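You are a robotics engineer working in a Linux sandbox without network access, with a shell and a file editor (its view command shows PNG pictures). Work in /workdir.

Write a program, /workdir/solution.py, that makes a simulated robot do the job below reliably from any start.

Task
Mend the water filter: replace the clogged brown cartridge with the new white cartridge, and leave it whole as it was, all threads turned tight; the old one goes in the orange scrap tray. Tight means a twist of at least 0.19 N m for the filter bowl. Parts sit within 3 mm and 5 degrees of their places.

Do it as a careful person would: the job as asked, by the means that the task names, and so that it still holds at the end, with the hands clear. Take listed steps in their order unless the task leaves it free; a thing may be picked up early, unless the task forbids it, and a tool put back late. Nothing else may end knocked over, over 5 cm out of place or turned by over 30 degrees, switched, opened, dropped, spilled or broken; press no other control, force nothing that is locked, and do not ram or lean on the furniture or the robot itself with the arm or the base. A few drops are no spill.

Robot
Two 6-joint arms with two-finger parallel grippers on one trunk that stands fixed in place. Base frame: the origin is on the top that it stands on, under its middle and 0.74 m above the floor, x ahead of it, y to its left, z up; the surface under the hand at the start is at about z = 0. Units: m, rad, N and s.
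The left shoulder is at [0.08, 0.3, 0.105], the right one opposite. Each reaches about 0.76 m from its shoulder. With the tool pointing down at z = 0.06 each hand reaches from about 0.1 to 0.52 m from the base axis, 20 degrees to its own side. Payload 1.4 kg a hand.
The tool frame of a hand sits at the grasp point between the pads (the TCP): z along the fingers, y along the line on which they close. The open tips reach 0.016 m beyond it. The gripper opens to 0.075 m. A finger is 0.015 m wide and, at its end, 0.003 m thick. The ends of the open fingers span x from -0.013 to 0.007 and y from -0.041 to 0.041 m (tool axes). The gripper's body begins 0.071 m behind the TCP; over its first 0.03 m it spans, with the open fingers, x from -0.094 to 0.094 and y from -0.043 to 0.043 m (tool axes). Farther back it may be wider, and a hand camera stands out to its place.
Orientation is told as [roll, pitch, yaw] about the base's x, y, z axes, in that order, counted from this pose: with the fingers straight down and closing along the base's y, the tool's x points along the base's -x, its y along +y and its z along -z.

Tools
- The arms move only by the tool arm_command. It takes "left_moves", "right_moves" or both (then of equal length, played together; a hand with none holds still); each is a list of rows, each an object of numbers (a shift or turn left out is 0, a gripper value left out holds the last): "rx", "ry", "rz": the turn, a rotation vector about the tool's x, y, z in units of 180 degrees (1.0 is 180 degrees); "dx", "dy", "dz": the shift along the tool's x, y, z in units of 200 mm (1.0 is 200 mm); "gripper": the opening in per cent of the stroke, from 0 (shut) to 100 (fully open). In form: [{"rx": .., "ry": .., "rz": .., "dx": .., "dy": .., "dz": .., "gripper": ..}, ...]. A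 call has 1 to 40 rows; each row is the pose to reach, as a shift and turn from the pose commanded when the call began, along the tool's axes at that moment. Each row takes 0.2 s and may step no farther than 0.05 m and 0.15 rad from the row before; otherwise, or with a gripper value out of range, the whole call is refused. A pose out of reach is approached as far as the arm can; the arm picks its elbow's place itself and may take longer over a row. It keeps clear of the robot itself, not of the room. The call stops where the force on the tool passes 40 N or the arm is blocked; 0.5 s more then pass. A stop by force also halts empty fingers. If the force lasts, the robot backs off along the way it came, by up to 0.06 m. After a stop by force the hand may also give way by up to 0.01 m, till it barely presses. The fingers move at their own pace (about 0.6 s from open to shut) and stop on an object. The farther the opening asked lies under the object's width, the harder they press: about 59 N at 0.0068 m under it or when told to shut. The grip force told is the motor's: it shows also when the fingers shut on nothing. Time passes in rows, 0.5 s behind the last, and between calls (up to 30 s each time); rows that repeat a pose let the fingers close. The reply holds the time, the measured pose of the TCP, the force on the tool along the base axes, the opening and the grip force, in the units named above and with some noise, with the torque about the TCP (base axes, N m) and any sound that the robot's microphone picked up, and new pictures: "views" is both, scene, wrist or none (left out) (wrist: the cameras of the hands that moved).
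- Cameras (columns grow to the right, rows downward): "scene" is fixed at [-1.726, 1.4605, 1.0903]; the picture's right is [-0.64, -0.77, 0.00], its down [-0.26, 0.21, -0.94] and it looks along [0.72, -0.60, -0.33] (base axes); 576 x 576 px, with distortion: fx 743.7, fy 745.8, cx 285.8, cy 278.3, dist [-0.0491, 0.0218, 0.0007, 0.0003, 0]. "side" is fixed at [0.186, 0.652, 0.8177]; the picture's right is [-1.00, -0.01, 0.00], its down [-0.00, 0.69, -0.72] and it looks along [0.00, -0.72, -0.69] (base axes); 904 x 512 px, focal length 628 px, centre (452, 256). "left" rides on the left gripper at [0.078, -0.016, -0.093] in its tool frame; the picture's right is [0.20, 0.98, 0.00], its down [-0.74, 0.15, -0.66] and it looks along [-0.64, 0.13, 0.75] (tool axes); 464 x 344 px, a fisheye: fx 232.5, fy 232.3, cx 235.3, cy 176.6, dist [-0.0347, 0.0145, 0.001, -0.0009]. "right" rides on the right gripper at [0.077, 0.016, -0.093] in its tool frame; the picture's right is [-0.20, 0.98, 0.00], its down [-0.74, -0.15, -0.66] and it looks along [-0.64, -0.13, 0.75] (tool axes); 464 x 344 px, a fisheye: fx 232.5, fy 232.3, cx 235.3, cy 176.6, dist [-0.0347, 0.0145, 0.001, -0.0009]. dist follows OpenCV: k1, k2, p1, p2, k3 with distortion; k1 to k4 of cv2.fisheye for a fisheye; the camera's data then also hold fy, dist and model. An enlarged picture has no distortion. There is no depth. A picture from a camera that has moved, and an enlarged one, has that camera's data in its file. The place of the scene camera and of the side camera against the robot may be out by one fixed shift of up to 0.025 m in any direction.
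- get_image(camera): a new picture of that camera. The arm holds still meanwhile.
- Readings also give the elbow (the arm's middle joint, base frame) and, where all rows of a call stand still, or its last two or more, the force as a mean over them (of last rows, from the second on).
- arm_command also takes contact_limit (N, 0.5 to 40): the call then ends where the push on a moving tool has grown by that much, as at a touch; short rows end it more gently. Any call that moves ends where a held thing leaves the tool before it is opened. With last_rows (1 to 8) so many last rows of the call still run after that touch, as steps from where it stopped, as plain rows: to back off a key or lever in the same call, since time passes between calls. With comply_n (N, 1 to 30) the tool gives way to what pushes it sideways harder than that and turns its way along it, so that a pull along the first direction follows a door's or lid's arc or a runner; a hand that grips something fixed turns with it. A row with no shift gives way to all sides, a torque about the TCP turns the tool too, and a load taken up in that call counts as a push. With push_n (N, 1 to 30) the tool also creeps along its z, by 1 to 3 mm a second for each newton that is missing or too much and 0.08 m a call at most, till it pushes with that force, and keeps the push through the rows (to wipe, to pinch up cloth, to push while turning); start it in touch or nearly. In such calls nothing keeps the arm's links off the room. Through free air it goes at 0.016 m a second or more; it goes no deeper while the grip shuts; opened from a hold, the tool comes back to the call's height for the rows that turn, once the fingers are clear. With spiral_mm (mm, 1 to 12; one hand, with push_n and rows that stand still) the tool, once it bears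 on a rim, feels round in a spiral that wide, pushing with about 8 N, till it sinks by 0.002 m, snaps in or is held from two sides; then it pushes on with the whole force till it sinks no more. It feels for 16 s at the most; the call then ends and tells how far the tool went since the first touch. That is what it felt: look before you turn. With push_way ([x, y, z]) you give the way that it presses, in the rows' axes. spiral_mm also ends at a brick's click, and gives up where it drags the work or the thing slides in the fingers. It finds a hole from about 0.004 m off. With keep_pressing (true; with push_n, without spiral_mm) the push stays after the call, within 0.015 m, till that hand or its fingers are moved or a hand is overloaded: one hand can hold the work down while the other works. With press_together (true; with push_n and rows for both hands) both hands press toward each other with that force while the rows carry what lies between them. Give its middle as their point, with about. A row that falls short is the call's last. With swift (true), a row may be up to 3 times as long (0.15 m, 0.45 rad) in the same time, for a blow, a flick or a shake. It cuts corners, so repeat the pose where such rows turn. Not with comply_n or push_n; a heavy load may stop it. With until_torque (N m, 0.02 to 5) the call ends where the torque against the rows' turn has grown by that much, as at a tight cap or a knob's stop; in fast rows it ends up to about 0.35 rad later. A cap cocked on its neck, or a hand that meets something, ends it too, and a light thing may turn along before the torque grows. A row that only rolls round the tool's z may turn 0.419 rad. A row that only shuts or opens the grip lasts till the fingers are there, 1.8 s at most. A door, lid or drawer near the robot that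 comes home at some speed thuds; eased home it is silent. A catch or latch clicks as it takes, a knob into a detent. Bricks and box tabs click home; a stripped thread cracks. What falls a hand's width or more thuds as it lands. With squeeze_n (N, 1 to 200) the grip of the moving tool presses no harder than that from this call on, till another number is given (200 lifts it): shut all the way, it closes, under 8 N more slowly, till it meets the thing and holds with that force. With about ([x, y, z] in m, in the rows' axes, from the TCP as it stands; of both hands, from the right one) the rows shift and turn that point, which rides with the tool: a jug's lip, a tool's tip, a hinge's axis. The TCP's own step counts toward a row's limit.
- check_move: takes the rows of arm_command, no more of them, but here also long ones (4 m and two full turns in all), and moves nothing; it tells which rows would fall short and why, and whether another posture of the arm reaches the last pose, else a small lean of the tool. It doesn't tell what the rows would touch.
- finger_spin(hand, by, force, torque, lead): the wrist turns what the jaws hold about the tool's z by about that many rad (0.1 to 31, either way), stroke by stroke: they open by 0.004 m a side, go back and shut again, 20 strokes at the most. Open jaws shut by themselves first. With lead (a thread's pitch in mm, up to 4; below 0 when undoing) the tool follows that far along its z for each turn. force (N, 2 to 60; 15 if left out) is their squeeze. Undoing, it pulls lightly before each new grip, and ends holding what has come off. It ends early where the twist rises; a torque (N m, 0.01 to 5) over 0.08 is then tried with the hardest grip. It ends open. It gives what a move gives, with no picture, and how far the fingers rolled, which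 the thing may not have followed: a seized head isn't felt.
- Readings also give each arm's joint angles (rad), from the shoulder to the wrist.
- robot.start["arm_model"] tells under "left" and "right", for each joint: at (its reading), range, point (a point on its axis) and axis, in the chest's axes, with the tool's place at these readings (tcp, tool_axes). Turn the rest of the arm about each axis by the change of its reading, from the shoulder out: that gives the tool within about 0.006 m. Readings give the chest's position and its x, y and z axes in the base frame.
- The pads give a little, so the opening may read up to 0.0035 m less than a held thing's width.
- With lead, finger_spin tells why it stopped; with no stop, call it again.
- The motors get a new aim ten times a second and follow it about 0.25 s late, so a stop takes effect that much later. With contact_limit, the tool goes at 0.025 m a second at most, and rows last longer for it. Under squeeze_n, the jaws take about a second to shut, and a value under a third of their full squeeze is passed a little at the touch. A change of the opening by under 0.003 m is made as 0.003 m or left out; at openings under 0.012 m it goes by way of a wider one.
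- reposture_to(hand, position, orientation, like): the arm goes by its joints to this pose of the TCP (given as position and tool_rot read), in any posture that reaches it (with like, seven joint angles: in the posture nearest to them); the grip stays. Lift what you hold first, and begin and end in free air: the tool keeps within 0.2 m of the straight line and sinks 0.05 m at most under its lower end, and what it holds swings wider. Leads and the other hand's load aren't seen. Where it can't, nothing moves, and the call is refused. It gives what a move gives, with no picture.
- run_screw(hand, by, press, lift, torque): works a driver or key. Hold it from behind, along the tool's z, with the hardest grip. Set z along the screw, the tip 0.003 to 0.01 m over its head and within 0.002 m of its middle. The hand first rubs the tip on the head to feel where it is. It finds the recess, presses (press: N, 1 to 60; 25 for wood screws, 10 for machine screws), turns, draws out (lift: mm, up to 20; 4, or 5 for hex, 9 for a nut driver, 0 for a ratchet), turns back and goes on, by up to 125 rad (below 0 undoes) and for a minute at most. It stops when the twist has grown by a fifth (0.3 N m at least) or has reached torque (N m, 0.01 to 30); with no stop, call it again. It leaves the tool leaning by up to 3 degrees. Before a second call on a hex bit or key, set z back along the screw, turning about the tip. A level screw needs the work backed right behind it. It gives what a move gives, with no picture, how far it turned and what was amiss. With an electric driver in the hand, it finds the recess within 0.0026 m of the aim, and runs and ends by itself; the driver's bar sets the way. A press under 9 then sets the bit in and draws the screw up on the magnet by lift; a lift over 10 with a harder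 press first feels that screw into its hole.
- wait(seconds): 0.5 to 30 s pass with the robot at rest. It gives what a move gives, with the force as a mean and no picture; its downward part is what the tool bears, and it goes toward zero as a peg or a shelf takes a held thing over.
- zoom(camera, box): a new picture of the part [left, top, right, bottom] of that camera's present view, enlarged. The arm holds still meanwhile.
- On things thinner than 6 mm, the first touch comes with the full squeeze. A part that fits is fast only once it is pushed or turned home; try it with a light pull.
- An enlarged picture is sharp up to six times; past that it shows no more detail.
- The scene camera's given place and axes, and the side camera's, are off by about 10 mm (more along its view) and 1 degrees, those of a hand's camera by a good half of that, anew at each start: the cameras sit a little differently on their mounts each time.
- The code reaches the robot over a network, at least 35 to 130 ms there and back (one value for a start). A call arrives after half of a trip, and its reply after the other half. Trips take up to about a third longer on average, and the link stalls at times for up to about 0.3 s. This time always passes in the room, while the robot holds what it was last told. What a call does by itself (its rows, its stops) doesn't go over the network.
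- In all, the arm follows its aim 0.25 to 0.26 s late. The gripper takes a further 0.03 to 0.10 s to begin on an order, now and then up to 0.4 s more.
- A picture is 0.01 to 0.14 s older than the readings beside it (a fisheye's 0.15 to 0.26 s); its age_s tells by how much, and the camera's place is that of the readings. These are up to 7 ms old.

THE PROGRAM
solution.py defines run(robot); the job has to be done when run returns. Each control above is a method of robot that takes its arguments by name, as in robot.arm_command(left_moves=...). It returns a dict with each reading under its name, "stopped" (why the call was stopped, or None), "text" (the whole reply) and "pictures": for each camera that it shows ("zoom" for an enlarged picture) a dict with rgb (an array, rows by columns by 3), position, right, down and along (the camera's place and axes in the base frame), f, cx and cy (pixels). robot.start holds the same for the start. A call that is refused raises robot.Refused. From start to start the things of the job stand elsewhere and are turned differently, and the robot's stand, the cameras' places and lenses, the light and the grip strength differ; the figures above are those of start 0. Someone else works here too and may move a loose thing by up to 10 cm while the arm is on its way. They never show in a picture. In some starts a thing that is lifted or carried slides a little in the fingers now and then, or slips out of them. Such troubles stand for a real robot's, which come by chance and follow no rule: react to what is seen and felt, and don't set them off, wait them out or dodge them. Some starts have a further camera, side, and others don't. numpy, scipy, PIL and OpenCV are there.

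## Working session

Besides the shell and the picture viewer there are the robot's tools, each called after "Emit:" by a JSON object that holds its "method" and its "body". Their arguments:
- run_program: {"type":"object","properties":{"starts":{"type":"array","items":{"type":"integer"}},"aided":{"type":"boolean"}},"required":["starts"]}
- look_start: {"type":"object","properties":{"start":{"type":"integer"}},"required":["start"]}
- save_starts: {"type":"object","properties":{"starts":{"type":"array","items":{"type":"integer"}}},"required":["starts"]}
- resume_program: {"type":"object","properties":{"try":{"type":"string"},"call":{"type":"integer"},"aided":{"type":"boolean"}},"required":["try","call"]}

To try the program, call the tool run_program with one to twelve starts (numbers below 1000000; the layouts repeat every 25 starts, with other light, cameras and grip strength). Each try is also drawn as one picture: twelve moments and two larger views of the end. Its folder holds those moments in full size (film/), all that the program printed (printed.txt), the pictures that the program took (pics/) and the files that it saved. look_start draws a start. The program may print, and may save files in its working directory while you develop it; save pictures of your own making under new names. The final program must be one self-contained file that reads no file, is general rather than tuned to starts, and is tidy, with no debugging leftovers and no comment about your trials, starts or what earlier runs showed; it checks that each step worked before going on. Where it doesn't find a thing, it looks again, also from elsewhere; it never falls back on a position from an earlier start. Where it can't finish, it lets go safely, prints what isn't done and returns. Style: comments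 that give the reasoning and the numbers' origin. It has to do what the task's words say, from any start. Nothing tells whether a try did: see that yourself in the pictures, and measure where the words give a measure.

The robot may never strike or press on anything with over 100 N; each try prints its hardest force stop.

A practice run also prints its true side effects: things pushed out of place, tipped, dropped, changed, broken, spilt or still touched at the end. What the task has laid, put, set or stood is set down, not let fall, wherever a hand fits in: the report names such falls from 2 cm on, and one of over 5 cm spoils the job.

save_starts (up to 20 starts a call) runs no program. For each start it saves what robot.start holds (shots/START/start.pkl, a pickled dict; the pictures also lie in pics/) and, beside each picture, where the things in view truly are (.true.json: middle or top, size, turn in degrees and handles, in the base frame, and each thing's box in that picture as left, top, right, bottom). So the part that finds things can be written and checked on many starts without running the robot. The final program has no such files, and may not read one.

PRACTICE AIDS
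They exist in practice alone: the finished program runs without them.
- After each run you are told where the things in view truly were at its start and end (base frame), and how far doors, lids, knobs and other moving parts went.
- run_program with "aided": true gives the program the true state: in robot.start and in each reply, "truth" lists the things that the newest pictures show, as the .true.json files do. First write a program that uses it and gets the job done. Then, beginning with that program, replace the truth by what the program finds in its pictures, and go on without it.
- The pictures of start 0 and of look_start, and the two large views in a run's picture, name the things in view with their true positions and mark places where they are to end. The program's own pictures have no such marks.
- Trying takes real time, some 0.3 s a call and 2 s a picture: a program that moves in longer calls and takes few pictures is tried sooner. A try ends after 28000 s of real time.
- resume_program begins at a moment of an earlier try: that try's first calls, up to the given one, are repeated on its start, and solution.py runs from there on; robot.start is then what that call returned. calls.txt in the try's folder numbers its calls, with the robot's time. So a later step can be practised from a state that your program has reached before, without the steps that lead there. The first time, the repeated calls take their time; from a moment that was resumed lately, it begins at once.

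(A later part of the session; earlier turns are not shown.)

```bash
cd /workdir && cat src/p6.py && cat dev/q21.py
```

```text
# ---------------------------------------------------------------- planning

# A hold: how high over the underside of what is lifted the fingers pinch it, and how far they tilt.
Hold = namedtuple("Hold", "height tilt")
PINCH = np.array([0.0015, 0, 0.01])  # the point between the pads that goes on a part's axis, 0.007 from the tips
AMPLE, ENOUGH = 0.035, 0.01  # clearances
# The soft wrist bears a hard pull or push only if that goes through its pitch axis,
# which lies 0.24 behind the tips and 0.044 aside.
STRAIGHT = 10 * DEG
PRESS = Hold(0.008, STRAIGHT)  # the hold on the mesh, with the tips just off the cartridge under it
FROM_BELOW = Hold(0.021, STRAIGHT)  # the hold on the brown cartridge, counted from its spigot's tip
UPSIDE_DOWN = (BROWN.height + SPIGOT) * UP, np.diag([1.0, -1.0, -1.0])
HANDS = "the two hands"  # where the brown cartridge and its mesh go to be parted


def grasp(hold, yaw):
    """The tool's pose from the middle of the underside of what it holds."""
    R = leaning(yaw, hold.tilt)
    return hold.height * UP - R @ PINCH, R


def holds(parts):
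    """Ways to take these parts, the best first. A tilt lets the camera see under them."""
    if parts[0] is BOWL:  # as low as it goes with the cap and the knob 0.011 from the palm
        ways = (0.075, 30), (0.07, 37), (0.065, 45), (0.058, 52), (0.047, 60)
        return [Hold(height, tilt * DEG) for height, tilt in ways]
    if parts[-1] is LOWER_MESH:
        height, tilts = Pile(parts).level(LOWER_MESH) + PRESS.height, (10, 25, 36)
    elif len(parts) > 1:  # the pads bear on the wider mesh over the lowest cartridge
        height, tilts = Pile(parts).level(RESIN if RESIN in parts else parts[0]) + 0.016, (30, 15, 42, 0)
    else:
        height, tilts = 0.012, (25, 10, 0, 36, -15)
    return [Hold(height, tilt * DEG) for tilt in tilts]


def stand_off(parts, hold):
    """How far the hand draws back until its tips are 0.025 over the parts or beside them."""
    return min(0.06 / max(np.sin(hold.tilt), 0.01), (Pile(parts).top - hold.height + 0.039) / np.cos(hold.tilt))


def lift_of(parts, pile):
    """How far parts rise to come clear of a pile: the bowl has to pass the strainer's spigot at 0.155."""
    return 0.14 if parts[0] is BOWL and isinstance(pile, Pile) and BASE in pile.parts else 0.045


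def openings(arm, target, bottom, hold, back, lift):
    """The yaws round a place, 9 degrees apart, and how clear the hand is at each as it comes, lifts and goes."""
    turns = np.arange(-126, 127, 9) * DEG
    p, R = grasp(hold, arm.azimuth(bottom) + turns)
    p = bottom + np.stack([p, backed((p, R), back / 2)[0], backed((p, R), back)[0], p + lift / 2 * UP, p + lift * UP])
    R = np.broadcast_to(R, p.shape + (3,))
    clear = np.minimum(arm.clearance(p, R, target, FULL_OPENING).min(0), AMPLE) - 0.002 * abs(turns)
    for failed in arm.failed:  # what went wrong is tried again only if nothing else is left
        unlike = norm((arm.joints((p, R)) - failed) * LEVER, axis=-1).min(0)
        clear -= (0.002 + 0.9 * np.maximum(clear - 1.3 * ENOUGH, 0)) * np.exp(-(unlike / 0.07)**2)
    return arm.azimuth(bottom) + turns, clear


def access(arm, target, bottom, parts, hold):
    """The clearance and the yaw with which an arm can best take or leave parts whose underside is at bottom."""
    yaws, clear = openings(arm, target, bottom, hold, stand_off(parts, hold), lift_of(parts, target))
    return clear.max(), yaws[clear.argmax()]


def seat_on(target, parts):
    """Where the underside of parts comes to lie on a pile or in the tray."""
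    height = target.floor if isinstance(target, Tray) else Pile(target.parts + parts).level(parts[0])
    return target.pose[0] + height * UP


def ratchet(arms, pile):
    """The arm, hold and yaws for the widest clear strokes on the knob, in whole flats of 45 degrees."""
    choices = []
    for arm, tilt in itertools.product(arms, (36, 42, 30, 48, 55)):
        hold = Hold(BOWL_CAP + 0.012, tilt * DEG)
        yaws, clear = openings(arm, pile, pile.pose[0] + (BOWL_SEAT + 0.003) * UP, hold, 0.06, 0.015)
        for flats in (1, 2, 3):
            for first in range(len(yaws) - 5 * flats):
                least = clear[first:first + 5 * flats + 1].min()
                choices.append((least + 0.012 * flats * (least > 2 * ENOUGH), arm, hold, yaws[first], flats * 45 * DEG))
    score, *choice = max(choices, key=lambda c: c[0])
    if score < 0:
        raise Trouble("neither hand can turn the knob")
    return choice


def meeting(arm):
    """The place and the yaw at which an arm best holds its load level for the other to pull at it."""
    xs, ys, zs, turns = np.arange(0.12, 0.3, 0.04), (0, -0.05, 0.05), (0.25, 0.3, 0.35), (0, -20, 20)
    grid = np.array(list(itertools.product(xs, ys, zs, turns)))
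    yaws = bearing(arm.other.foot - arm.foot) + grid[:, 3] * DEG
    clear = AMPLE * 2
    for hand, yaw in ((arm, yaws), (arm.other, yaws + np.pi)):
        for back in (0.02, 0.07, 0.12):
            pose = grid[:, :3] - back * heading(yaw), leaning(yaw, 90 * DEG + STRAIGHT)
            clear = np.minimum(clear, hand.clearance(*pose, HANDS, FULL_OPENING))
    k = np.argmax(clear - 0.02 * norm(grid[:, :3] - [0.18, 0, 0.28], axis=1) - 1e-4 * abs(grid[:, 3]))
    return grid[k, :3], yaws[k]
import sys
exec(open('/workdir/dev/off.py').read()); use('p1','p2','p3','p4','p5','p6')
for n in (1,0):
    m,room,arms=mkarms(n); T=truth(n)
    F=Pile([BASE],(T['filter'][0],yawed(T['filter'][1]))); L=Leaflet(); L.pose=(T['leaflet'][0],yawed(T['leaflet'][1])); room[F]=F.body(); room[L]=L.body(); room['wall']=wall_behind(F.pose,L.pose)
    arm=arms[1]
    grid=np.array(list(itertools.product(np.arange(0.12,0.3,0.02),np.arange(-.06,.07,.02),(.3,.35,.4,.45,.5),(0,-10,10,-5,5))))
    yaws=bearing(arm.other.foot-arm.foot)+grid[:,3]*DEG; clear=AMPLE*2; parts=[]
    for hand,yaw in ((arm,yaws),(arm.other,yaws+np.pi)):
        for back in (0.02,0.065,0.11):
            c=hand.clearance(grid[:,:3]-back*heading(yaw),leaning(yaw,90*DEG+STRAIGHT),HANDS,FULL_OPENING); parts.append(c); clear=np.minimum(clear,c)
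    sc=clear-0.02*norm(grid[:,:3]-[0.18,0,0.28],axis=1)-1e-4*abs(grid[:,3])
    print(n,'old',meeting(arm))
    for k in np.argsort(-sc)[:22]: print('  ',grid[k],'%.3f'%clear[k],(np.array(parts)[:,k]*1000).round())
```

```bash
cd /workdir && cat src/p2.py
```

```text
# --------------------------------------------------------------- obstacles
# An obstacle is a function that gives each point's distance from it.

def post(centre, radius, top):
    def distance(X):
        out, over = norm(X[..., :2] - centre[:2], axis=-1) - radius, X[..., 2] - top
        return np.hypot(np.maximum(out, 0), np.maximum(over, 0)) + np.minimum(np.maximum(out, over), 0)
    return distance


def convex(pose, faces):
    """A body bounded by faces (normal, offset) in its own axes."""
    normals = np.array([n for n, _ in faces], float)
    offsets = np.array([d for _, d in faces])
    return lambda X: ((X - pose[0]) @ pose[1] @ normals.T - offsets).max(-1)


def block(pose, half_x, half_y, top):
    def distance(X):
        local = (X - pose[0]) @ pose[1]
        beyond = np.concatenate([abs(local[..., :2]), local[..., 2:]], -1) - [half_x, half_y, top]
        return norm(np.maximum(beyond, 0), axis=-1) + np.minimum(beyond.max(-1), 0)
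    return distance


def rod(a, b, radius):
    def distance(X):
        along = ((X - a) * (b - a)).sum(-1) / ((b - a)**2).sum(-1)
        return norm(X - a - np.clip(along, 0, 1)[..., None] * (b - a), axis=-1) - radius
    return distance


def balls(centres, radii):
    return lambda X: (cdist(X.reshape(-1, 3), centres) - radii).min(-1).reshape(X.shape[:-1])


def fixtures():
    """The table and the robot's own mast, which leans back from a round foot at the origin."""
    return {"table": lambda X: X[..., 2],
            "mast foot": post(np.zeros(3), 0.04, 0.085),
            "mast": rod(np.array([0.01, 0, 0.06]), np.array([-0.145, 0, 0.6]), 0.021)}


# The hand as balls (x, y, z, radius) in tool axes, sized from pictures of it and from
# the robot's description. A finger's y counts from its inner face.
FINGER_BALLS = np.array([[1, 2, 10, 7], [-6, 4, -8, 12], [-22, 6, -24, 12], [0, 10, -32, 14],
                         [-42, 12, -46, 17], [-2, 15, -55, 18], [-70, 12, -66, 15]]) / 1000
PALM_BALLS = np.array([[x, y, -89, 18] for x in (-78, -44, -10) for y in (-32, 0, 32)]
                      + [[-44, 0, -125, 36], [30, 0, -100, 12], [55, 0, -100, 12]]) / 1000
CAMERA_BALL = np.array([0.087, 0.018, -0.11, 0.02])  # on the right hand; mirrored on the left


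# -------------------------------------------------------------------- arms

FULL_OPENING = 0.075
OUT_OF_REACH = "out of reach"  # the robot's words for a row that fell short
DRAG = np.array([0.13, 0.16, 0.13, 0.5, 0.45, 0.5]) * DEG  # two thirds of the lag that friction gives each joint
LEVER = np.array([0.3, 0.3, 0.3, 0.24, 0.17, 0.12])  # about how far the hand moves per radian of each joint


def camera_pose(picture):
    axes = np.transpose([picture[name] for name in ("right", "down", "along")])
    return np.array(picture["position"], float), Rotation.from_matrix(axes).as_matrix()


class Arm:
    """One arm: its readings, its shape, and moves that check their own outcome."""

    def __init__(self, robot, side, room):
        self.robot, self.side, self.room = robot, side, room
        self.mirror = np.array([1, 1 if side == "right" else -1, 1])
        self.foot = np.array(robot.start["arm_model"][side]["point"][0]) * [1, 1, 0]
        self.base = block((self.foot, LEVEL), 0.032, 0.105, 0.056)  # as check_move has it
        self.other = None
        self.held = None  # the pile in the fingers, with its pose in tool axes
        self.hold = self.stance = None  # how it was taken, and how it seemed to lean as it stood
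        self.way_out = None  # where to draw back to while the hand is at work on something
        self.rest = self.look_pose(-30, 0, 0.3)  # with the elbow over the foot, out of the other hand's way
        self.failed = []  # joint angles at which something went wrong
        self.table_tint = None
        self.note(robot.start)
        # The camera's pose in tool axes, as the robot gives it and as measured.
        self.given_camera = self.camera = compose(inverse(self.pose), camera_pose(robot.start["pictures"][side]))
        self.aim = self.pose  # the commanded pose; the soft joints rest a few mm off it

    def note(self, reply):
        def read(name):
            return np.array(reply[f"{self.side}_{name}"], float)
        self.pose = read("position"), Rotation.from_euler("xyz", read("tool_rot")).as_matrix() @ DOWN
        self.force, self.torque, self.gap = read("ft_force"), read("torque"), float(read("finger_gap"))

    def misses(self, pile):
        """Whether the fingers have shut too far to be holding a pile."""
        return self.gap < 2 * pile.reach - 0.012

    def shed(self, part):
        """Notes that this part, the lowest of the load, is gone."""
        self.held = Pile(self.held.parts[1:], raised(self.held.pose, part.height))
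        self.hold = Hold(self.hold.height - part.height, self.hold.tilt)

    def underside(self):
        """The pose, in tool axes, of the side on which the load is set down: the one that faces from the palm."""
        return self.held.pose if self.held.pose[1][2, 2] < 0 else compose(self.held.pose, UPSIDE_DOWN)

    def slide(self):
        """How far the load has slid down since it was taken."""
        p, R = self.underside()
        return (PINCH - p) @ R[:, 2] - self.hold.height

    def azimuth(self, point):
        return bearing(point - self.foot)

    def body(self, p, R, opening=None):
        """Balls that cover the arm at these poses: 13 for the links, then palm, fingers and load.

        With an opening, the hand is taken to be empty and that far open.
        """
        _, room, (shoulder, elbow, knuckle, wrist, back) = solve_arm(self.foot, p, R)
        links = [shoulder + (elbow - shoulder) * t for t in np.linspace(0, 1, 6)]
        links += [elbow + (knuckle - elbow) * t for t in np.linspace(0.2, 1, 5)] + [wrist, wrist - 0.06 * back]
        radii = [0.05] + [0.035] * 4 + [0.045] + [0.03] * 4 + [0.04, 0.036, 0.036]
        finger = FINGER_BALLS + [0, (opening or self.gap) / 2, 0, 0]
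        hand = np.vstack([PALM_BALLS, CAMERA_BALL * [*self.mirror, 1], finger, finger * [1, -1, 1, 1]]
                         + ([self.held.balls()] if self.held and not opening else []))
        centres = p[..., None, :] + hand[:, :3] @ np.swapaxes(R, -1, -2)
        return np.concatenate([np.stack(links, -2), centres], -2), np.r_[radii, hand[:, 3]], room

    def clearance(self, p, R, target=None, opening=None):
        """Least distance from anything at each pose; the end of a joint's range counts as near.

        With a target, the poses are those of some later work on it: the hand may meet
        it, the fingers may come near the table, and the other arm will be at rest.
        """
        centres, radii, room = self.body(p, R, opening)
        hand, fingers = 13, 14 + len(PALM_BALLS)
        other = self.other.body(*self.other.rest, FULL_OPENING) if target else self.other.body(*self.other.pose)
        other[1][5] = 0.09  # the robot's own guard keeps this far from an elbow
        obstacles = {**self.room, "arm": balls(*other[:2]), "its base": self.other.base}
        least = 0.15 * (room - 0.03)
        for key, distance in obstacles.items():
            part = slice(1, hand if key is target else fingers if target and key == "table" else None)
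            least = np.minimum(least, (distance(centres[..., part, :]) - radii[part]).min(-1))
        for own in (self.base, rod(centres[..., :1, :], centres[..., 5:6, :], 0.036)):
            least = np.minimum(least, (own(centres[..., hand:, :]) - radii[hand:]).min(-1))
        return least

    def look_pose(self, inward, roll, reach=0.26):
        """A pose high over everything: the leaflet is 0.265 m tall, and z = 0.33 needs this much tilt."""
        azimuth, roll = np.array([inward, roll]) * self.mirror[1] * DEG
        return self.foot + reach * heading(azimuth) + 0.33 * UP, leaning(azimuth, 52 * DEG) @ yawed(roll)

    def rows(self, poses, gripper=None):
        rows, last = [], np.zeros(3)
        for pose in poses:
            shift, turn = compose(inverse(self.aim), pose)
            turn = rotvec(turn)
            # Past half a turn the vector has to go on growing, or the wrist would go back the other way.
            long_way = turn * (1 - 2 * np.pi / (norm(turn) + 1e-9))
            last = min(turn, long_way, key=lambda v: norm(v - last) + 1e-6 * norm(v))
            row = dict(zip(("dx", "dy", "dz", "rx", "ry", "rz"), np.r_[shift / 0.2, last / np.pi].tolist()))
            rows.append(row if gripper is None else dict(row, gripper=gripper))
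        return rows

    def play(self, poses, gripper=None, **options):
        return play({self: poses}, gripper, **options)

    def reaches(self, poses):
        """Asks the robot, whose guard knows its shape better. The first rows may lead out of a tight spot."""
        picks = np.unique(np.linspace(min(2, len(poses) - 1), len(poses) - 1, 40).astype(int))
        reply = self.robot.check_move(**{self.side + "_moves": self.rows([poses[k] for k in picks])})
        return "every row is in reach" in reply["text"]

    def line(self, pose, step=0.02, start=None):
        start = start or self.aim
        size = max(norm(pose[0] - start[0]), 0.2 * norm(rotvec(pose[1] @ start[1].T)))
        return between(start, pose, max(1, int(np.ceil(size / step))))

    def joints(self, pose):
        return solve_arm(self.foot, *pose)[0]

    def nudge(self, pose, step=0.01):
        """A short move in free air that allows for friction, so that the reading ends on pose.

        Any lag beyond friction's comes from a load or from a stop. Counting the aim anew leaves it in place.
        """
        now, goal = self.joints(self.pose), self.joints(pose)
        lag = np.clip(self.joints(self.aim) - now, -1.5 * DRAG, 1.5 * DRAG)
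        self.aim = tool_at(self.foot, now + lag)
        lead = np.clip(lag + 3 * (goal - now), np.minimum(lag, -DRAG), np.maximum(lag, DRAG))
        aim = tool_at(self.foot, goal + lead)
        return self.play(self.line(aim, step) + [aim])

    def glide(self, pose, step=0.01):
        """Like nudge, where a stop means that something is in the way."""
        stopped = self.nudge(pose, step)
        if stopped:
            raise Trouble(f"the {self.side} hand was stopped: {stopped}")

    def back_out(self):
        """Draws back from the work, as far as the joints allow."""
        way_out, self.way_out = self.way_out, None
        stopped = self.nudge(way_out)
        if stopped and stopped != OUT_OF_REACH:
            raise Trouble(f"the {self.side} hand was stopped as it drew back: {stopped}")

    def grip(self, opening, squeeze=200):
        self.play([self.aim], float(np.clip(opening / FULL_OPENING, 0, 1) * 100), squeeze_n=squeeze)

    def lean(self, R):
        """How far the load leans with the tool at these orientations."""
        return np.arccos(abs(R[..., 2, :] @ self.held.pose[1][:, 2]).clip(0, 1)) if self.held else 0

    def route(self, goal, margin, steepest, seed):
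        """Poses from here to goal, along a roadmap of straight moves of the joints that favours open space."""
        rng, count = np.random.default_rng(seed), 500 * (seed + 1)
        ends = np.array([self.joints(self.aim), self.joints(goal)])
        azimuth = rng.uniform(ends[:, 0].min() - 0.5, ends[:, 0].max() + 0.5, count)
        p = self.foot + rng.uniform(0.14, 0.38, (count, 1)) * heading(azimuth) + rng.uniform(0.1, 0.38, (count, 1)) * UP
        yaw = azimuth + rng.normal(0, 0.8, count)
        if steepest < 30 * DEG:
            R = yawed(yaw - bearing(goal[1][:, 1]) + np.pi / 2) @ goal[1]
        else:
            R = leaning(yaw, rng.uniform(0, 90 * DEG, count)) @ yawed(rng.normal(0, 0.6, count))
        free = (self.clearance(p, R) > 0.025) & (self.lean(R) < steepest)
        spread = solve_arm(self.foot, p, R)[0][free][:60 * (seed + 1)]
        near = np.repeat(ends, 80, 0) + rng.normal(size=(160, 6)) * rng.uniform(0.05, 0.3, (160, 1))

        def clearance(q):
            p, R = tool_at(self.foot, q)
            return np.where(self.lean(R) < steepest, self.clearance(p, R), -1)

        def toll(clear):
            return 1 + (np.maximum(0.05 - clear, 0) / 0.012)**2

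        near = near[np.argsort(-clearance(near).reshape(2, 80))[:, :12] + [[0], [80]]].reshape(-1, 6)
        nodes = np.vstack([ends, near, spread])
        least = min(margin, clearance(ends).min() - 0.002)
        length = norm((nodes[:, None] - nodes) * LEVER, axis=-1) + 1e-6
        cost, checked = length + 0.03, set()  # what a move costs at least, until it has been checked
        while True:
            total, previous = dijkstra(np.where(np.isfinite(cost), cost, 0), indices=1, return_predecessors=True)
            if not np.isfinite(total[0]):
                return None
            chain = [0]
            while chain[-1] != 1:
                chain.append(previous[chain[-1]])
            unchecked = [move for move in zip(chain, chain[1:]) if move not in checked]
            if not unchecked:
                break
            for i, j in unchecked:
                clear = clearance(np.linspace(nodes[i], nodes[j], int(length[i, j] / 0.015) + 2))
                cost[i, j] = cost[j, i] = (0.03 + length[i, j] * toll(clear).mean()) if clear.min() > least else np.inf
                checked |= {(i, j), (j, i)}
        q = np.vstack([np.linspace(nodes[i], nodes[j], int(length[i, j] / 0.004) + 2)[1:]
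                       for i, j in zip(chain, chain[1:])])
        poses = [self.aim]
        for pose in zip(*tool_at(self.foot, q)):
            if len(self.line(pose, 0.022, poses[-1])) > 1:
                poses.append(pose)
        return poses[1:] + self.line(goal, 0.022, poses[-1])

    def travel(self, goal):
        """Takes a way that leaves room for the readings' error and keeps a load level, if there is one."""
        level = max(self.lean(self.aim[1]), self.lean(goal[1])) + 15 * DEG if self.held else np.pi
        steep = level if self.held and CARBON in self.held.parts else np.pi  # it stands loose on its mesh
        for seed, (margin, steepest) in enumerate([(0.024, level), (0.012, level), (0.012, steep), (0.012, steep)]):
            poses = self.route(goal, margin, steepest, seed)
            if poses and self.reaches(poses):
                stopped = self.play(poses + [goal])
                if stopped:
                    raise Trouble(f"the {self.side} arm was stopped on its way: {stopped}")
                return
        self.failed.append(self.joints(goal))
        raise Blocked(f"the {self.side} arm finds no clear way")


def play(moves, gripper=None, **options):
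    """Plays lists of poses on one or both arms. Returns why the robot stopped or fell short, or None."""
    count, robot = max(len(poses) for poses in moves.values()), next(iter(moves)).robot
    for first in range(0, count, 40):
        picks = range(first, min(first + 40, count))
        parts = {arm: [poses[min(k, len(poses) - 1)] for k in picks] for arm, poses in moves.items()}
        reply = robot.arm_command(**{arm.side + "_moves": arm.rows(poses, gripper) for arm, poses in parts.items()},
                                  **options)
        stopped = reply["stopped"] or (OUT_OF_REACH if OUT_OF_REACH in reply["text"] else None)
        for arm, poses in parts.items():
            arm.note(reply)
            arm.other.note(reply)
            arm.aim = arm.pose if stopped else poses[-1]
        if stopped:
            return stopped
    return None


def rise(arm):
    """Poses from the start up to looking height, before anything is known of the table.

    The hand tilts late, unless its reach asks for it sooner, and its camera keeps over one
    spot. So it sweeps little space that it didn't fill at the start.
    """
    p, R = arm.aim
    azimuth, camera = arm.azimuth(p), CAMERA_BALL[:3] * [1, 0, 1]
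    poses, spot = [arm.aim], p + R @ camera
    for z in np.linspace(p[2], 0.33, 16)[1:]:
        tilts = np.linspace(np.interp(z, [0.17, 0.33], [0, 50]), 60, 40) * DEG
        turned = rot(-np.outer(tilts, heading(azimuth + np.pi / 2))) @ R
        places = (spot - turned @ camera) * [1, 1, 0] + z * UP
        k = np.argmax(solve_arm(arm.foot, places, turned)[1] > 0.06)
        poses += arm.line((places[k], turned[k]), 0.025, poses[-1])
    return poses[1:]
```

```bash
cd /workdir && cat src/p7.py
```

```text
# ----------------------------------------------------------------- the job

class Moved(Trouble):
    """A thing isn't where the plan had it, so the plan is made anew."""


SQUEEZE = 30  # N, for carrying and for the knob, round which the fingers then slip before 1.1 N m
# Over the thread's last 30 degrees the twist rises to about 0.33 N m, then the bowl meets its seat.
# 0.19 N m is asked, and the arm's friction adds up to 0.15 to the reading.
TIGHT = 0.42

MAX_STEPS = 80  # the job takes 17 to 21 if all goes well
MAX_FAILURES, MAX_REPLANS = 5, 8  # in a row

# Where each hand looks from: (turn of the arm toward the middle, roll of the hand, reach).
FIRST_LOOKS = [(0, 100), (55, 100), (55, -100), (0, -100), (-55, -100), (-55, 100)]
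FURTHER_LOOKS = [(-28, 70, 0.32), (28, 70, 0.32), (80, 40), (80, -100), (28, -70, 0.32), (-28, -70, 0.32), (-70, 0)]


class Job:
    """Keeps track of where every part is, and picks each step from that. So a failed step can be taken up again."""

    def __init__(self, robot):
        self.robot, self.room = robot, fixtures()
        self.arms = [Arm(robot, side, self.room) for side in ("left", "right")]
        self.arms[0].other, self.arms[1].other = self.arms[::-1]
        self.filter, self.tray, self.leaflet = Pile(CLOGGED), Tray(), Leaflet()
        self.piles = [self.filter, Pile([WHITE])]  # all that stands; a held pile is with its arm
        self.filter.loose, self.screwed = 0.0, True
        self.places = None  # where the table is bare
        self.room_to_press = 1.8 * ENOUGH  # with less, the white cartridge is moved into the open first
        self.astray, self.vanished = set(), []  # things that have to be looked for, and parts that weren't found
        self.replans = self.failures = 0  # how often the present step has been planned anew, and has failed
        self.drift = np.zeros(3)  # how far the readings stray from the true arc in a stroke on the knob

    # ------------------------------------------------------------ seeing

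    def place(self, thing, pose):
        thing.pose = pose
        self.room[thing] = thing.body()
        self.astray.discard(thing)

    def forget(self, pile):
        self.piles.remove(pile)
        self.astray.discard(pile)
        del self.room[pile]

    def mislay(self, pile, over):
        """Notes that a pile has fallen from about that point."""
        self.piles.append(pile)
        self.place(pile, (over * [1, 1, 0], LEVEL))
        self.astray.add(pile)

    def pile_of(self, part):
        return next((pile for pile in self.piles if part in pile.parts), None)

    def look(self, arm, at=None):
        picture = self.robot.get_image(camera=arm.side)["pictures"][arm.side]
        if arm.camera is arm.given_camera:
            measure_mount(arm, picture)
        view = View(arm, picture)
        arm.pose = view.tool
        view.screens = [(pile.shape(), pile.pose) for pile in self.piles if at and pile not in {at} | self.astray]
        return view

    def survey(self):
        """Lifts both hands over everything, measures the cameras' mounts and finds the things."""
        for arm in self.arms:
            measure_mount(arm, self.robot.start["pictures"][arm.side])
        if play({arm: rise(arm) for arm in self.arms}):
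            raise Trouble("a hand was stopped as it rose")
        feet = np.array([arm.foot[:2] for arm in self.arms])
        # Until the table is known, anything may stand on it that is as tall as the leaflet.
        self.room["unseen"] = lambda X: np.maximum(X[..., 2] - 0.27,
                                                   0.2 - norm(X[..., None, :2] - feet, axis=-1).min(-1))
        views, missing = [], [self.leaflet, self.tray, *self.piles]
        for looks in (FIRST_LOOKS, FURTHER_LOOKS):
            for arm in self.arms:
                views += self.tour(arm, looks)
                learn_table(arm, [view for view in views if view.arm is arm])
            for thing in missing:
                thing.pose = place_in(views, thing)
            missing = [thing for thing in missing if not thing.pose]
            if not missing:
                break
        if missing or any(arm.camera is arm.given_camera for arm in self.arms):
            raise Trouble(f"the {missing[0].name} wasn't found" if missing else "a camera doesn't show its fingers")
        del self.room["unseen"]
        self.room["wall"] = wall_behind(self.filter.pose, self.leaflet.pose)
        self.places = bare_table(views)
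        for thing in (self.leaflet, self.tray, *self.piles):
            self.place(thing, thing.pose)

    def tour(self, arm, looks):
        for look in looks:
            try:
                arm.travel(arm.look_pose(*look))
            except Blocked:
                continue
            yield self.look(arm)
        self.rest(arm)

    def seek(self, thing):
        """Looks from high up, with each hand that is free to roll, for a thing that has been moved or has fallen."""
        cells = norm(GRID - thing.pose[0], axis=-1) < 0.4
        for known in (self.tray, *self.piles):
            if known not in self.astray:
                cells &= known.body()(GRID + 0.01 * UP) > 0.018
        for looks, arm in itertools.product((FIRST_LOOKS, FURTHER_LOOKS), self.arms):
            if arm.held and arm.held.parts != [LOWER_MESH]:
                continue
            if not arm.other.held:
                self.rest(arm.other)
            views = list(self.tour(arm, looks))
            if thing.parts == UPPER_PARTS and place_in(views, Pile(UPPER_PARTS[:2]), cells):  # the fall parted them
                self.mislay(Pile(thing.parts[2:]), thing.pose[0])
                del thing.parts[2:]
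            pose = place_in(views, thing, cells)
            if pose:
                return self.place(thing, pose)
        if thing.parts != [BROWN]:
            raise Trouble(f"the {thing.name} is nowhere to be seen")
        # Its colour hides it in the tray. Wherever it is, the filter can be mended without it.
        self.forget(thing)
        self.vanished += thing.parts

    def find(self, arm, thing, leeway=0.025):
        """The first close look at a thing: its pose as this arm's readings have it here.

        The plan holds if the thing is within the leeway. That grows with each new plan,
        since the two arms may disagree for good, by up to 0.05.
        """
        view = self.look(arm, thing)
        if arm.held:
            self.measure_load(view)
        sight = first_sight(view, thing)
        if sight.match < thing.least_match:
            found = search(view, thing, norm(GRID - thing.pose[0], axis=-1) < 0.16)
            if not found and thing is self.filter:  # it is bolted down, so it takes another view
                raise Trouble("the filter can't be made out")
            if not found:
                self.astray.add(thing)
                raise Moved(f"the {thing.name} isn't in sight")
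            sight = found[0][1]
        planned = thing.pose[0]
        self.place(thing, levelled(view, sight.pose))
        if norm(thing.pose[0] - planned) > leeway + 0.01 * self.replans:
            raise Moved(f"the {thing.name} stands {norm(thing.pose[0] - planned):.3f} m from where it was seen")
        return sight.pose

    def follow(self, view, thing, seen):
        """A thing's pose after a short move, in which the readings drift by a few mm."""
        for scale in (1, 3):
            sight = view.fit(thing.shape(), seen, scale * likely(0.003, 0.012), thing.pivot)
            if sight.match > thing.least_match - 0.07:
                return sight.pose
        raise Moved(f"the {thing.name} was lost from sight")

    def measure_load(self, view, needed=True):
        """Updates how the load sits in the hand, as it may slide. The pads keep it in the middle and square."""
        held = view.arm.held
        pinch = (PINCH - held.pose[0]) @ held.pose[1]

        def fit(parts, slid, spread, swivel):
            up = held.level(parts[0]) - slid
            return view.fit(Pile(parts).shape(), compose(view.tool, raised(held.pose, up)),
                            likely([spread, 0.0007, spread], [0.015, swivel, 0.015], view.tool[1]), pinch - up * UP)

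        near, wider = fit(held.parts, 0, 0.0015, 0.02), fit(held.parts, 0, 0.006, 0.12)
        guesses = [(wider if wider.match > near.match + 0.06 else near, held.parts, 0)]
        if guesses[0][0].match < 0.6:  # a true fit mostly gives more, a false one under 0.45
            for slid in np.arange(0.012, held.top - pinch[2], 0.011):
                guesses.append((fit(held.parts, slid, 0.006, 0.2), held.parts, slid))
                if held.parts == UPPER_PARTS and slid > 0.02:  # the pads have left the mesh, so the resin may be gone
                    guesses.append((fit(UPPER_PARTS[2:], slid, 0.006, 0.2), UPPER_PARTS[2:], slid))
        sight, parts, _ = max(guesses, key=lambda guess: guess[0].match - 0.1 * (guess[2] > 0))
        if sight.match < 0.48:
            if needed:
                raise Trouble(f"the {held.name} can't be made out in the hand")
            return
        fallen = held.parts[:-len(parts)]
        held.parts, held.pose = list(parts), compose(inverse(view.tool), sight.pose)
        view.screens.append((held.screen(), sight.pose))
        if fallen:
            self.mislay(Pile(fallen), sight.pose[0])
            raise Moved(f"the {fallen[0].name} has slipped out")

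    # ---------------------------------------------------------- deciding

    def next_parts(self):
        """What to take next, or None when all is in place."""
        old, new, mesh = self.pile_of(BROWN), self.pile_of(WHITE), self.pile_of(LOWER_MESH)
        first = next((part for part in (BOWL, RESIN) if old and part in old.parts), None)
        if not first and mesh is not new:
            room = max(self.prospect(arm, [LOWER_MESH], PRESS) for arm in self.pressers())
            first = WHITE if room < self.room_to_press else None  # to where the mesh can be pressed on
        first = first or (BROWN if old else LOWER_MESH if mesh is not new else self.wanted())
        return first and self.pile_of(first).parts[self.pile_of(first).parts.index(first):]

    def wanted(self):
        return next((part for part in MENDED if part not in self.filter.parts), None)

    def pressers(self):
        """The arms that had best press the mesh on: they get at it, and the other can scrap what hangs on it."""
        pile = self.pile_of(LOWER_MESH)
        parts = [part for part in pile.parts if part in (BROWN, LOWER_MESH)]
        able = [arm for arm in self.arms
                if BROWN not in parts or self.prospect(arm.other, [BROWN], FROM_BELOW) > ENOUGH]
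        near = [arm for arm in able if access(arm, pile, pile.foot_of(parts[0]), parts, holds(parts)[0])[0] > ENOUGH]
        return near or able or self.arms

    def destination(self, parts):
        """Where parts belong just now; None means anywhere on the table."""
        if BROWN in parts:
            return self.tray if len(parts) == 1 else HANDS if len(parts) == 2 else None
        if parts == [LOWER_MESH]:
            return self.pile_of(WHITE)
        due = parts[0] is self.wanted() and parts != [WHITE] and BROWN not in self.filter.parts
        return self.filter if due else None

    def prospect(self, arm, parts, hold):
        """The clearance with which an arm with this hold can bring parts to where they belong."""
        target = self.destination(parts)
        if hold.tilt != STRAIGHT and (target is HANDS or parts == [LOWER_MESH]):
            return -1.0
        if target is HANDS:
            return min(self.prospect(arm.other, [BROWN], FROM_BELOW), self.prospect(arm, [LOWER_MESH], PRESS))
        return access(arm, target, seat_on(target, parts), parts, hold)[0] if target else AMPLE

    def free_place(self, arm, parts, hold):
        """A place on the table for parts, out of the way, from which they can go on. Returns it with a yaw."""
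        places = self.places * [1, 1, 0]
        bodies = [body for key, body in self.room.items() if key != "table"] + [hand.base for hand in self.arms]
        space = np.min([self.places[:, 2]] + [body(places + 0.005 * UP) for body in bodies], 0)
        # The hands come at each thing from their arms' side.
        lanes = [rod(hand.foot, thing.pose[0], 0)(places) for hand in self.arms for thing in (self.tray, *self.piles)]
        merit = 2 * space.clip(0, 0.08) + np.min(lanes, 0).clip(0, 0.15) - 0.1 * norm(places - [0.25, 0, 0], axis=1)
        merit += space.clip(0.08, 0.12)
        usable = (space > Pile(parts).reach + 0.022) & (norm(places - arm.foot, axis=1) < 0.6)
        if parts == [WHITE]:  # it stays there to have the mesh pressed on
            onward = [(hand, WHITE.height, [LOWER_MESH], PRESS) for hand in self.pressers()]
        else:
            onward = [(hand, 0, parts, way) for hand in self.arms for way in holds(parts)
                      if self.destination(parts) and self.prospect(hand, parts, way) > ENOUGH]
        best, choice = ENOUGH / 2, None
        for place in places[usable][np.argsort(-merit[usable])]:
            clear, yaw = access(arm, "place", place, parts, hold)
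            if onward and clear > best:
                clear = min(clear, max(access(hand, "place", place + z * UP, *how)[0] for hand, z, *how in onward))
            if clear > best:
                best, choice = clear, (place, yaw)
            if best > AMPLE - 0.005:
                break
        if not choice:
            raise Trouble(f"there is no free place for the {parts[0].name}")
        return choice

    def step(self):
        """Does the next thing. Returns True once the filter is whole and tight."""
        loaded = sorted((arm for arm in self.arms if arm.held), key=lambda arm: BROWN not in arm.held.parts)
        if loaded:
            return self.deliver(loaded[0])
        parts = self.next_parts()
        if not parts:
            self.tighten()
            return True
        return self.unscrew() if self.screwed else self.fetch(parts)

    def fetch(self, parts):
        """Takes parts with an arm that can also deliver them, or else with one that can bring them nearer."""
        pile, choices = self.pile_of(parts[0]), []
        for arm in self.arms:
            for rank, hold in enumerate(holds(parts)):
                clear, yaw = access(arm, pile, pile.foot_of(parts[0]), parts, hold)
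                if clear > -ENOUGH / 2:
                    both = min(clear, self.prospect(arm, parts, hold))
                    choices.append(((both > ENOUGH, (both if both > ENOUGH else clear) - 0.002 * rank), arm, hold, yaw))
        if not choices:
            raise Trouble(f"neither hand gets at the {parts[0].name}")
        self.take(pile, parts, *max(choices, key=lambda choice: choice[0])[1:])

    def deliver(self, arm):
        parts, hold = arm.held.parts, arm.hold
        target = self.destination(parts)
        regrip = (self.failures > 1 or arm.slide() > 0.015) and target is not self.tray
        if not target or regrip or self.prospect(arm, parts, hold) < ENOUGH / 2:
            return self.set_aside(arm)
        if target is HANDS:
            return self.pull_apart(arm)
        yaw = access(arm, target, seat_on(target, parts), parts, hold)[1]
        return self.scrap(arm, yaw) if target is self.tray else self.stack(arm, target, yaw)
```

```bash
cd /workdir && cat src/p1.py src/p4.py
```

```text
"""Mend the water filter: swap the clogged brown cartridge for the white one.

From the bottom up the filter is: a base bolted to the table, the brown
cartridge, a mesh, the resin cartridge, a mesh, the carbon cartridge, the green
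strainer, and over them all the screwed-on bowl. Each part has a spigot on top
and a socket below. A cartridge sits loose on its spigot; the meshes and the
strainer are push fits, so each comes up with the cartridge under it.

The arms' readings are a centimetre out, and the spigots allow about 2 mm. So
the readings only steer short moves: before every grasp and every fit the hand's
own camera measures the parts against the fingers and against each other.

Units are m, rad and N. A pose is a pair (position, rotation matrix).
"""
import itertools
from collections import namedtuple

import cv2
import numpy as np
from scipy.sparse.csgraph import dijkstra
from scipy.spatial import ConvexHull
from scipy.spatial.distance import cdist
from scipy.spatial.transform import Rotation


class Trouble(Exception):
    """A step did not work out."""


class Blocked(Trouble):
    """An arm finds no clear way to where it should go."""


# ---------------------------------------------------------------- geometry

UP = np.array([0.0, 0.0, 1.0])
LEVEL = np.eye(3)
DOWN = np.diag([-1.0, 1.0, -1.0])  # the tool's axes with the fingers straight down
DEG = np.pi / 180
norm = np.linalg.norm


def rot(vector):
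    vector = np.asarray(vector, float)
    return Rotation.from_rotvec(vector.reshape(-1, 3)).as_matrix().reshape(vector.shape + (3,))


def rotvec(R):
    return Rotation.from_matrix(R).as_rotvec()


def yawed(angle):
    return rot(np.multiply.outer(angle, UP))


def heading(angle):
    return np.stack([np.cos(angle), np.sin(angle), 0 * angle], -1)


def bearing(vector):
    return np.arctan2(vector[..., 1], vector[..., 0])


def leaning(yaw, tilt):
    """The tool with its fingers tilted from straight down toward the heading yaw."""
    return yawed(yaw) @ rot(np.multiply.outer(tilt, [0, -1, 0])) @ DOWN


def swing(a, b):
    """The shortest rotation vector that turns the unit vector a into b."""
    axis = np.cross(a, b)
    return axis * np.arctan2(norm(axis), a @ b) / (norm(axis) + 1e-12)


def compose(a, b):
    """Pose b, given in the axes of pose a (or of many poses a), in the outer axes."""
    return a[0] + a[1] @ b[0], a[1] @ b[1]


def inverse(a):
    return -a[1].T @ a[0], a[1].T


def shifted(pose, by):
    return pose[0] + by, pose[1]


def backed(pose, distance):
    """The tool drawn back along its fingers."""
    return pose[0] - distance * pose[1][..., 2], pose[1]


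def raised(pose, height):
    """A thing moved along its own axis."""
    return backed(pose, -height)


def mated(slot, seat, R):
    """The tool's pose, near the orientation R, that puts slot (in tool axes) on seat, axis to axis."""
    R = rot(swing(R @ slot[1][:, 2], seat[1][:, 2])) @ R
    return seat[0] - R @ slot[0], R


def arc(pose, axis, angle, step):
    """Poses that swing about the z of the pose axis."""
    turns = rot(np.outer(np.linspace(0, angle, int(abs(angle) / step) + 2), axis[1][:, 2]))
    return list(zip(axis[0] + turns @ (pose[0] - axis[0]), turns @ pose[1]))


def bent(poses, by):
    """The same path, shifted little by little until it ends that much aside."""
    return [shifted(pose, by * share) for pose, share in zip(poses, np.linspace(0, 1, len(poses)))]


def circle(radius, z, n=12):
    return radius * heading(np.arange(n) * 2 * np.pi / n) + z * UP


def between(a, b, n):
    """n poses in even steps from a to b, without a itself."""
    turn = rotvec(b[1] @ a[1].T)
    return [(a[0] + (b[0] - a[0]) * k / n, rot(turn * k / n) @ a[1]) for k in range(1, n + 1)]


# -------------------------------------------------------------- kinematics
# Lengths and joint ranges are those of robot.start["arm_model"].

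UPPER_ARM, FOREARM, ELBOW_KINK = 0.264, 0.2522, 0.2403
SHOULDER_OUT, SHOULDER_UP, WRIST_LINK = 0.02, 0.105, 0.074
WRIST = np.array([-0.044, 0.0, -0.167])  # where the last two axes cross, in tool axes
JOINT_LOW = np.array([-2.58, -1.53, 0.04, -1.53, -1.53, -2.05])
JOINT_HIGH = np.array([2.58, 2.05, 3.05, 1.53, 1.53, 2.05])


def solve_arm(foot, p, R):
    """Joint angles for tool poses, how far they are inside their ranges, and the arm's corners."""
    wrist = p + R @ WRIST
    azimuth = bearing(wrist - foot)
    out, across = heading(azimuth), heading(azimuth + np.pi / 2)
    x, z = R[..., 0], R[..., 2]
    pitch = np.arctan2((z * out).sum(-1), z[..., 2]) % (2 * np.pi)
    side = np.arcsin(np.clip((z * across).sum(-1), -1, 1))
    link = np.sin(pitch)[..., None] * out + np.cos(pitch)[..., None] * UP
    back = np.cross(across, link)
    roll = np.arctan2((np.cross(back, x) * z).sum(-1), (back * x).sum(-1))
    shoulder, knuckle = foot + SHOULDER_OUT * out + SHOULDER_UP * UP, wrist - WRIST_LINK * link
    span = knuckle - shoulder
    length = norm(span, axis=-1)
    bend = np.arccos(np.clip((length**2 - UPPER_ARM**2 - FOREARM**2) / (2 * UPPER_ARM * FOREARM), -1, 1))
    lift = np.arctan2((span * out).sum(-1), span[..., 2]) - np.arctan2(
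        FOREARM * np.sin(bend), UPPER_ARM + FOREARM * np.cos(bend))
    q = np.stack([azimuth, lift, bend + ELBOW_KINK, pitch - lift - bend - ELBOW_KINK, side, roll], -1)
    # A stretched elbow or a wrist over the foot's axis needs wide swings for small steps.
    room = np.minimum.reduce([np.minimum(q - JOINT_LOW, JOINT_HIGH - q).min(-1), 5 * (0.515 - length),
                              10 * (((wrist - foot) * out).sum(-1) - 0.05)])
    elbow = shoulder + UPPER_ARM * (np.sin(lift)[..., None] * out + np.cos(lift)[..., None] * UP)
    return q, room, (shoulder, elbow, knuckle, wrist, back)


def tool_at(foot, q):
    """The tool's poses at these joint angles."""
    azimuth, lift, bend, wrist_pitch, side, roll = np.moveaxis(q, -1, 0)[..., None]
    out, across = heading(azimuth[..., 0]), heading(azimuth[..., 0] + np.pi / 2)
    upper, fore, link = (np.sin(angle) * out + np.cos(angle) * UP
                         for angle in (lift, lift + bend - ELBOW_KINK, lift + bend + wrist_pitch))
    wrist = foot + SHOULDER_OUT * out + SHOULDER_UP * UP + UPPER_ARM * upper + FOREARM * fore + WRIST_LINK * link
    z, back = np.cos(side) * link + np.sin(side) * across, np.cross(across, link)
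    x = np.cos(roll) * back + np.sin(roll) * np.cross(z, back)
    R = np.stack([x, np.cross(z, x), z], -1)
    return wrist - R @ WRIST, R


# ------------------------------------------------------------------ things
# Sizes are measured from pictures. A thing's z starts at its underside.
# Each thing has a shape for View.fit, a pattern of (colour, points, weight) for scan,
# and a body for the arms to keep clear of.

Part = namedtuple("Part", "name radius height colour")
BASE = Part("base", 0.04, 0.042, "blue")
BROWN = Part("brown cartridge", 0.026, 0.025, "orange")
WHITE = Part("white cartridge", 0.026, 0.025, "white")
LOWER_MESH = Part("lower mesh", 0.0275, 0.01, "grey")
RESIN = Part("resin cartridge", 0.026, 0.025, "orange")
UPPER_MESH = Part("upper mesh", 0.0275, 0.01, "grey")
CARBON = Part("carbon cartridge", 0.026, 0.025, "grey")
STRAINER = Part("strainer", 0.0275, 0.0105, "green")
BOWL = Part("bowl", 0.034, 0.1455, "blue")
UPPER_PARTS = [RESIN, UPPER_MESH, CARBON, STRAINER]
CLOGGED = [BASE, BROWN, LOWER_MESH, *UPPER_PARTS, BOWL]
MENDED = [BASE, WHITE, LOWER_MESH, *UPPER_PARTS, BOWL]

SPIGOT = 0.007  # its height; it is 0.016 wide, with a 0.002 chamfer
BOWL_SEAT = 0.0345  # the tight bowl's rim over the table
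BOWL_CAP = 0.1275  # the cap's top over the rim; the eight-sided knob stands on it
KNOB = 0.034  # across its flats
PITCH, THREAD = 0.002, 0.006  # the thread's pitch and length


def outline_of(part):
    if part is BASE:
        neck = Shape([(0.029, 0.0315, 0.0397)], [(0.0292, 0.0397)])
        plate = Shape(sides=[(a, b, 0.0052) for a, b in polygon(rectangle(0.0847, 0.0546, 0)).lines])
        return plate + drum(0.0398, 0.0064, 0.0315) + neck
    if part is BOWL:  # clear between its blue collar and cap
        return Shape([(0.0335, 0, 0.012), (0.034, 0.1228, BOWL_CAP - 0.002), (0.017, BOWL_CAP, part.height)],
                     [(0.0306, 0.0117), (0.034, 0.1228), (0.0315, BOWL_CAP), (0.0176, part.height)],
                     [(0.0333, 0.012, 0.1228), (0.0176, BOWL_CAP, part.height)])
    return drum(part.radius, 0, part.height)


def border(half_x, half_y, z):
    corners = rectangle(half_x, half_y, z)
    return np.linspace(corners, np.roll(corners, -1, 0), 4, endpoint=False).reshape(-1, 3)


class Pile:
    """Parts that stand on one another: on the base, on the table or in a hand."""
    step = 0.003
    loose = THREAD  # how far a bowl on the base still has to be screwed down

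    def __init__(self, parts, pose=None):
        self.parts, self.pose = list(parts), pose

    name = property(lambda self: "filter" if BASE in self.parts else self.parts[0].name)
    least_match = property(lambda self: 0.45 if BASE in self.parts else 0.5)  # the base's edges are blue on blue
    turns = property(lambda self: np.arange(0, 180 if BASE in self.parts else 1, 15) * DEG)
    reach = property(lambda self: 0.085 if BASE in self.parts else max(part.radius for part in self.parts))
    top = property(lambda self: self.level(self.parts[-1]) + self.parts[-1].height)
    pivot = property(lambda self: self.top / 2 * UP)

    def level(self, part):
        if part is BOWL:
            return BOWL_SEAT + self.loose if BASE in self.parts else 0.0
        return sum(below.height for below in self.parts[:self.parts.index(part)])

    def foot_of(self, part):
        return self.pose[0] + self.level(part) * UP

    def shape(self):
        shape = sum((outline_of(part).raised(self.level(part)) for part in self.parts), Shape())
        if self.parts == [WHITE]:  # the shade round its foot makes it look this wide
            shape = drum(0.0265, 0, WHITE.height)
        if BOWL not in self.parts:
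            return shape + Shape([(0.008, 0, 0.006)], [(0.004, SPIGOT)], [(0.008, 0, 0.005)]).raised(self.top)
        if BASE not in self.parts:
            return shape + Shape(rings=[(0.0335, 0)], walls=[(0.0335, 0, 0.012)])
        inside = Shape([(0.0275, BASE.height, 0.147)])  # seen through the bowl, its edges are too faint
        return outline_of(BASE) + outline_of(BOWL).raised(self.level(BOWL)) + inside

    def screen(self):
        """What the pile hides when it is held. The bowl is clear but for its collar and its cap."""
        if BOWL in self.parts:
            return Shape([(0.035, 0.12, BOWL_CAP)], tubes=[(0.0345, -0.001, 0.013), (0.0295, -0.001, 0.013)])
        return Shape([(self.reach, 0, self.top)])

    def pattern(self):
        lid = self.parts[-1]
        top = circle(0.024, self.top - 0.02) if lid is BOWL else circle(0.017, self.top)
        if BASE in self.parts:
            return [(lid.colour, top, 0.4), ("blue", circle(0.032, 0.03), 0.2),
                    ("wood", border(0.07, 0.04, 0.006), -0.2), ("wood", border(0.1, 0.068, 0), 0.2)]
        return [(lid.colour, top, 0.6), ("wood", circle(self.reach + 0.017, min(self.top / 2, 0.012), 16), 0.4)]

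    def body(self):
        centre = self.pose[0]
        pieces = [post(centre, 0.034, self.top - 0.018), post(centre, 0.018, self.top)] if BOWL in self.parts else [
            post(centre, 0.028, self.top), post(centre, 0.008, self.top + SPIGOT)]
        if BASE in self.parts:  # with its two pipe stubs and its plate
            pieces += [post(centre, 0.04, 0.034), block(self.pose, 0.067, 0.012, 0.032),
                       block(self.pose, 0.085, 0.055, 0.008)]
        return lambda X: np.minimum.reduce([piece(X) for piece in pieces])

    def balls(self):
        """The pile as an arm's load."""
        levels = np.linspace(0.005, self.top - 0.003, int(self.top / 0.035) + 2)
        centres = np.vstack([circle(self.reach - 0.006, z, 8) for z in levels])
        return np.c_[self.pose[0] + centres @ self.pose[1].T, np.full(len(centres), 0.009)]


def wall_behind(base, leaflet):
    """The base is bolted square to the table, 0.45 from its edge on the leaflet's side; there the wall rises."""
    back = base[1][:, 1] * np.sign((leaflet[0] - base[0]) @ base[1][:, 1])
    return lambda X: 0.45 - (X - base[0]) @ back


class Tray:
    name, parts, pose, step, least_match = "scrap tray", (), None, 0.003, 0.7
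    turns, reach, floor, top = np.arange(0, 180, 10) * DEG, 0.08, 0.004, 0.028
    pivot = top * UP

    def shape(self):
        return polygon(rectangle(0.065, 0.055, self.top))

    def pattern(self):
        inside = np.vstack([border(0.056, 0.046, self.top), circle(0.025, self.top, 6)])
        return [("orange", inside, 0.6), ("orange", border(0.076, 0.066, self.top), -0.4)]

    def body(self):
        return block(self.pose, 0.065, 0.055, self.top)


class Leaflet:
    """The instructions, a leaning board that is only in the way."""
    name, pose, step, least_match = "leaflet", None, 0.008, 0.75
    turns, pivot, reach = np.arange(0, 360, 8) * DEG, 0.1 * UP, 0.09
    corners = np.array([[-0.21, 0.028, 0.265], [-0.21, -0.097, 0], [0.21, -0.097, 0], [0.21, 0.028, 0.265]])

    def shape(self):
        return polygon(self.corners, closed=False)  # its top edge is lost against the wall

    def pattern(self):
        sides = np.linspace(self.corners[1:3], self.corners[::3], 9)[1:8:2] * [0.9, 1, 1]
        face = np.linspace(sides[:, 0], sides[:, 1], 9).reshape(-1, 3).round(4)
        before, beside = np.linspace([-0.2, -0.115, 0], [0.2, -0.115, 0], 9), rectangle(0.235, 0.015, 0) - [0, 0.085, 0]
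        return [("print", face, 0.6), ("wood", np.vstack([before, beside]), 0.4)]

    def body(self):
        """A wedge, grown by 0.015 since it is only seen from afar."""
        front = np.array([0, -0.265, 0.125]) / 0.293
        back = np.array([0, 0.265, 0.069]) / 0.274
        faces = [(front, 0.088), (back, 0.094), ((1, 0, 0), 0.21), ((-1, 0, 0), 0.21), (UP, 0.265), ((0, -1, 0), 0.097)]
        return convex(self.pose, [(normal, offset + 0.015) for normal, offset in faces])
```

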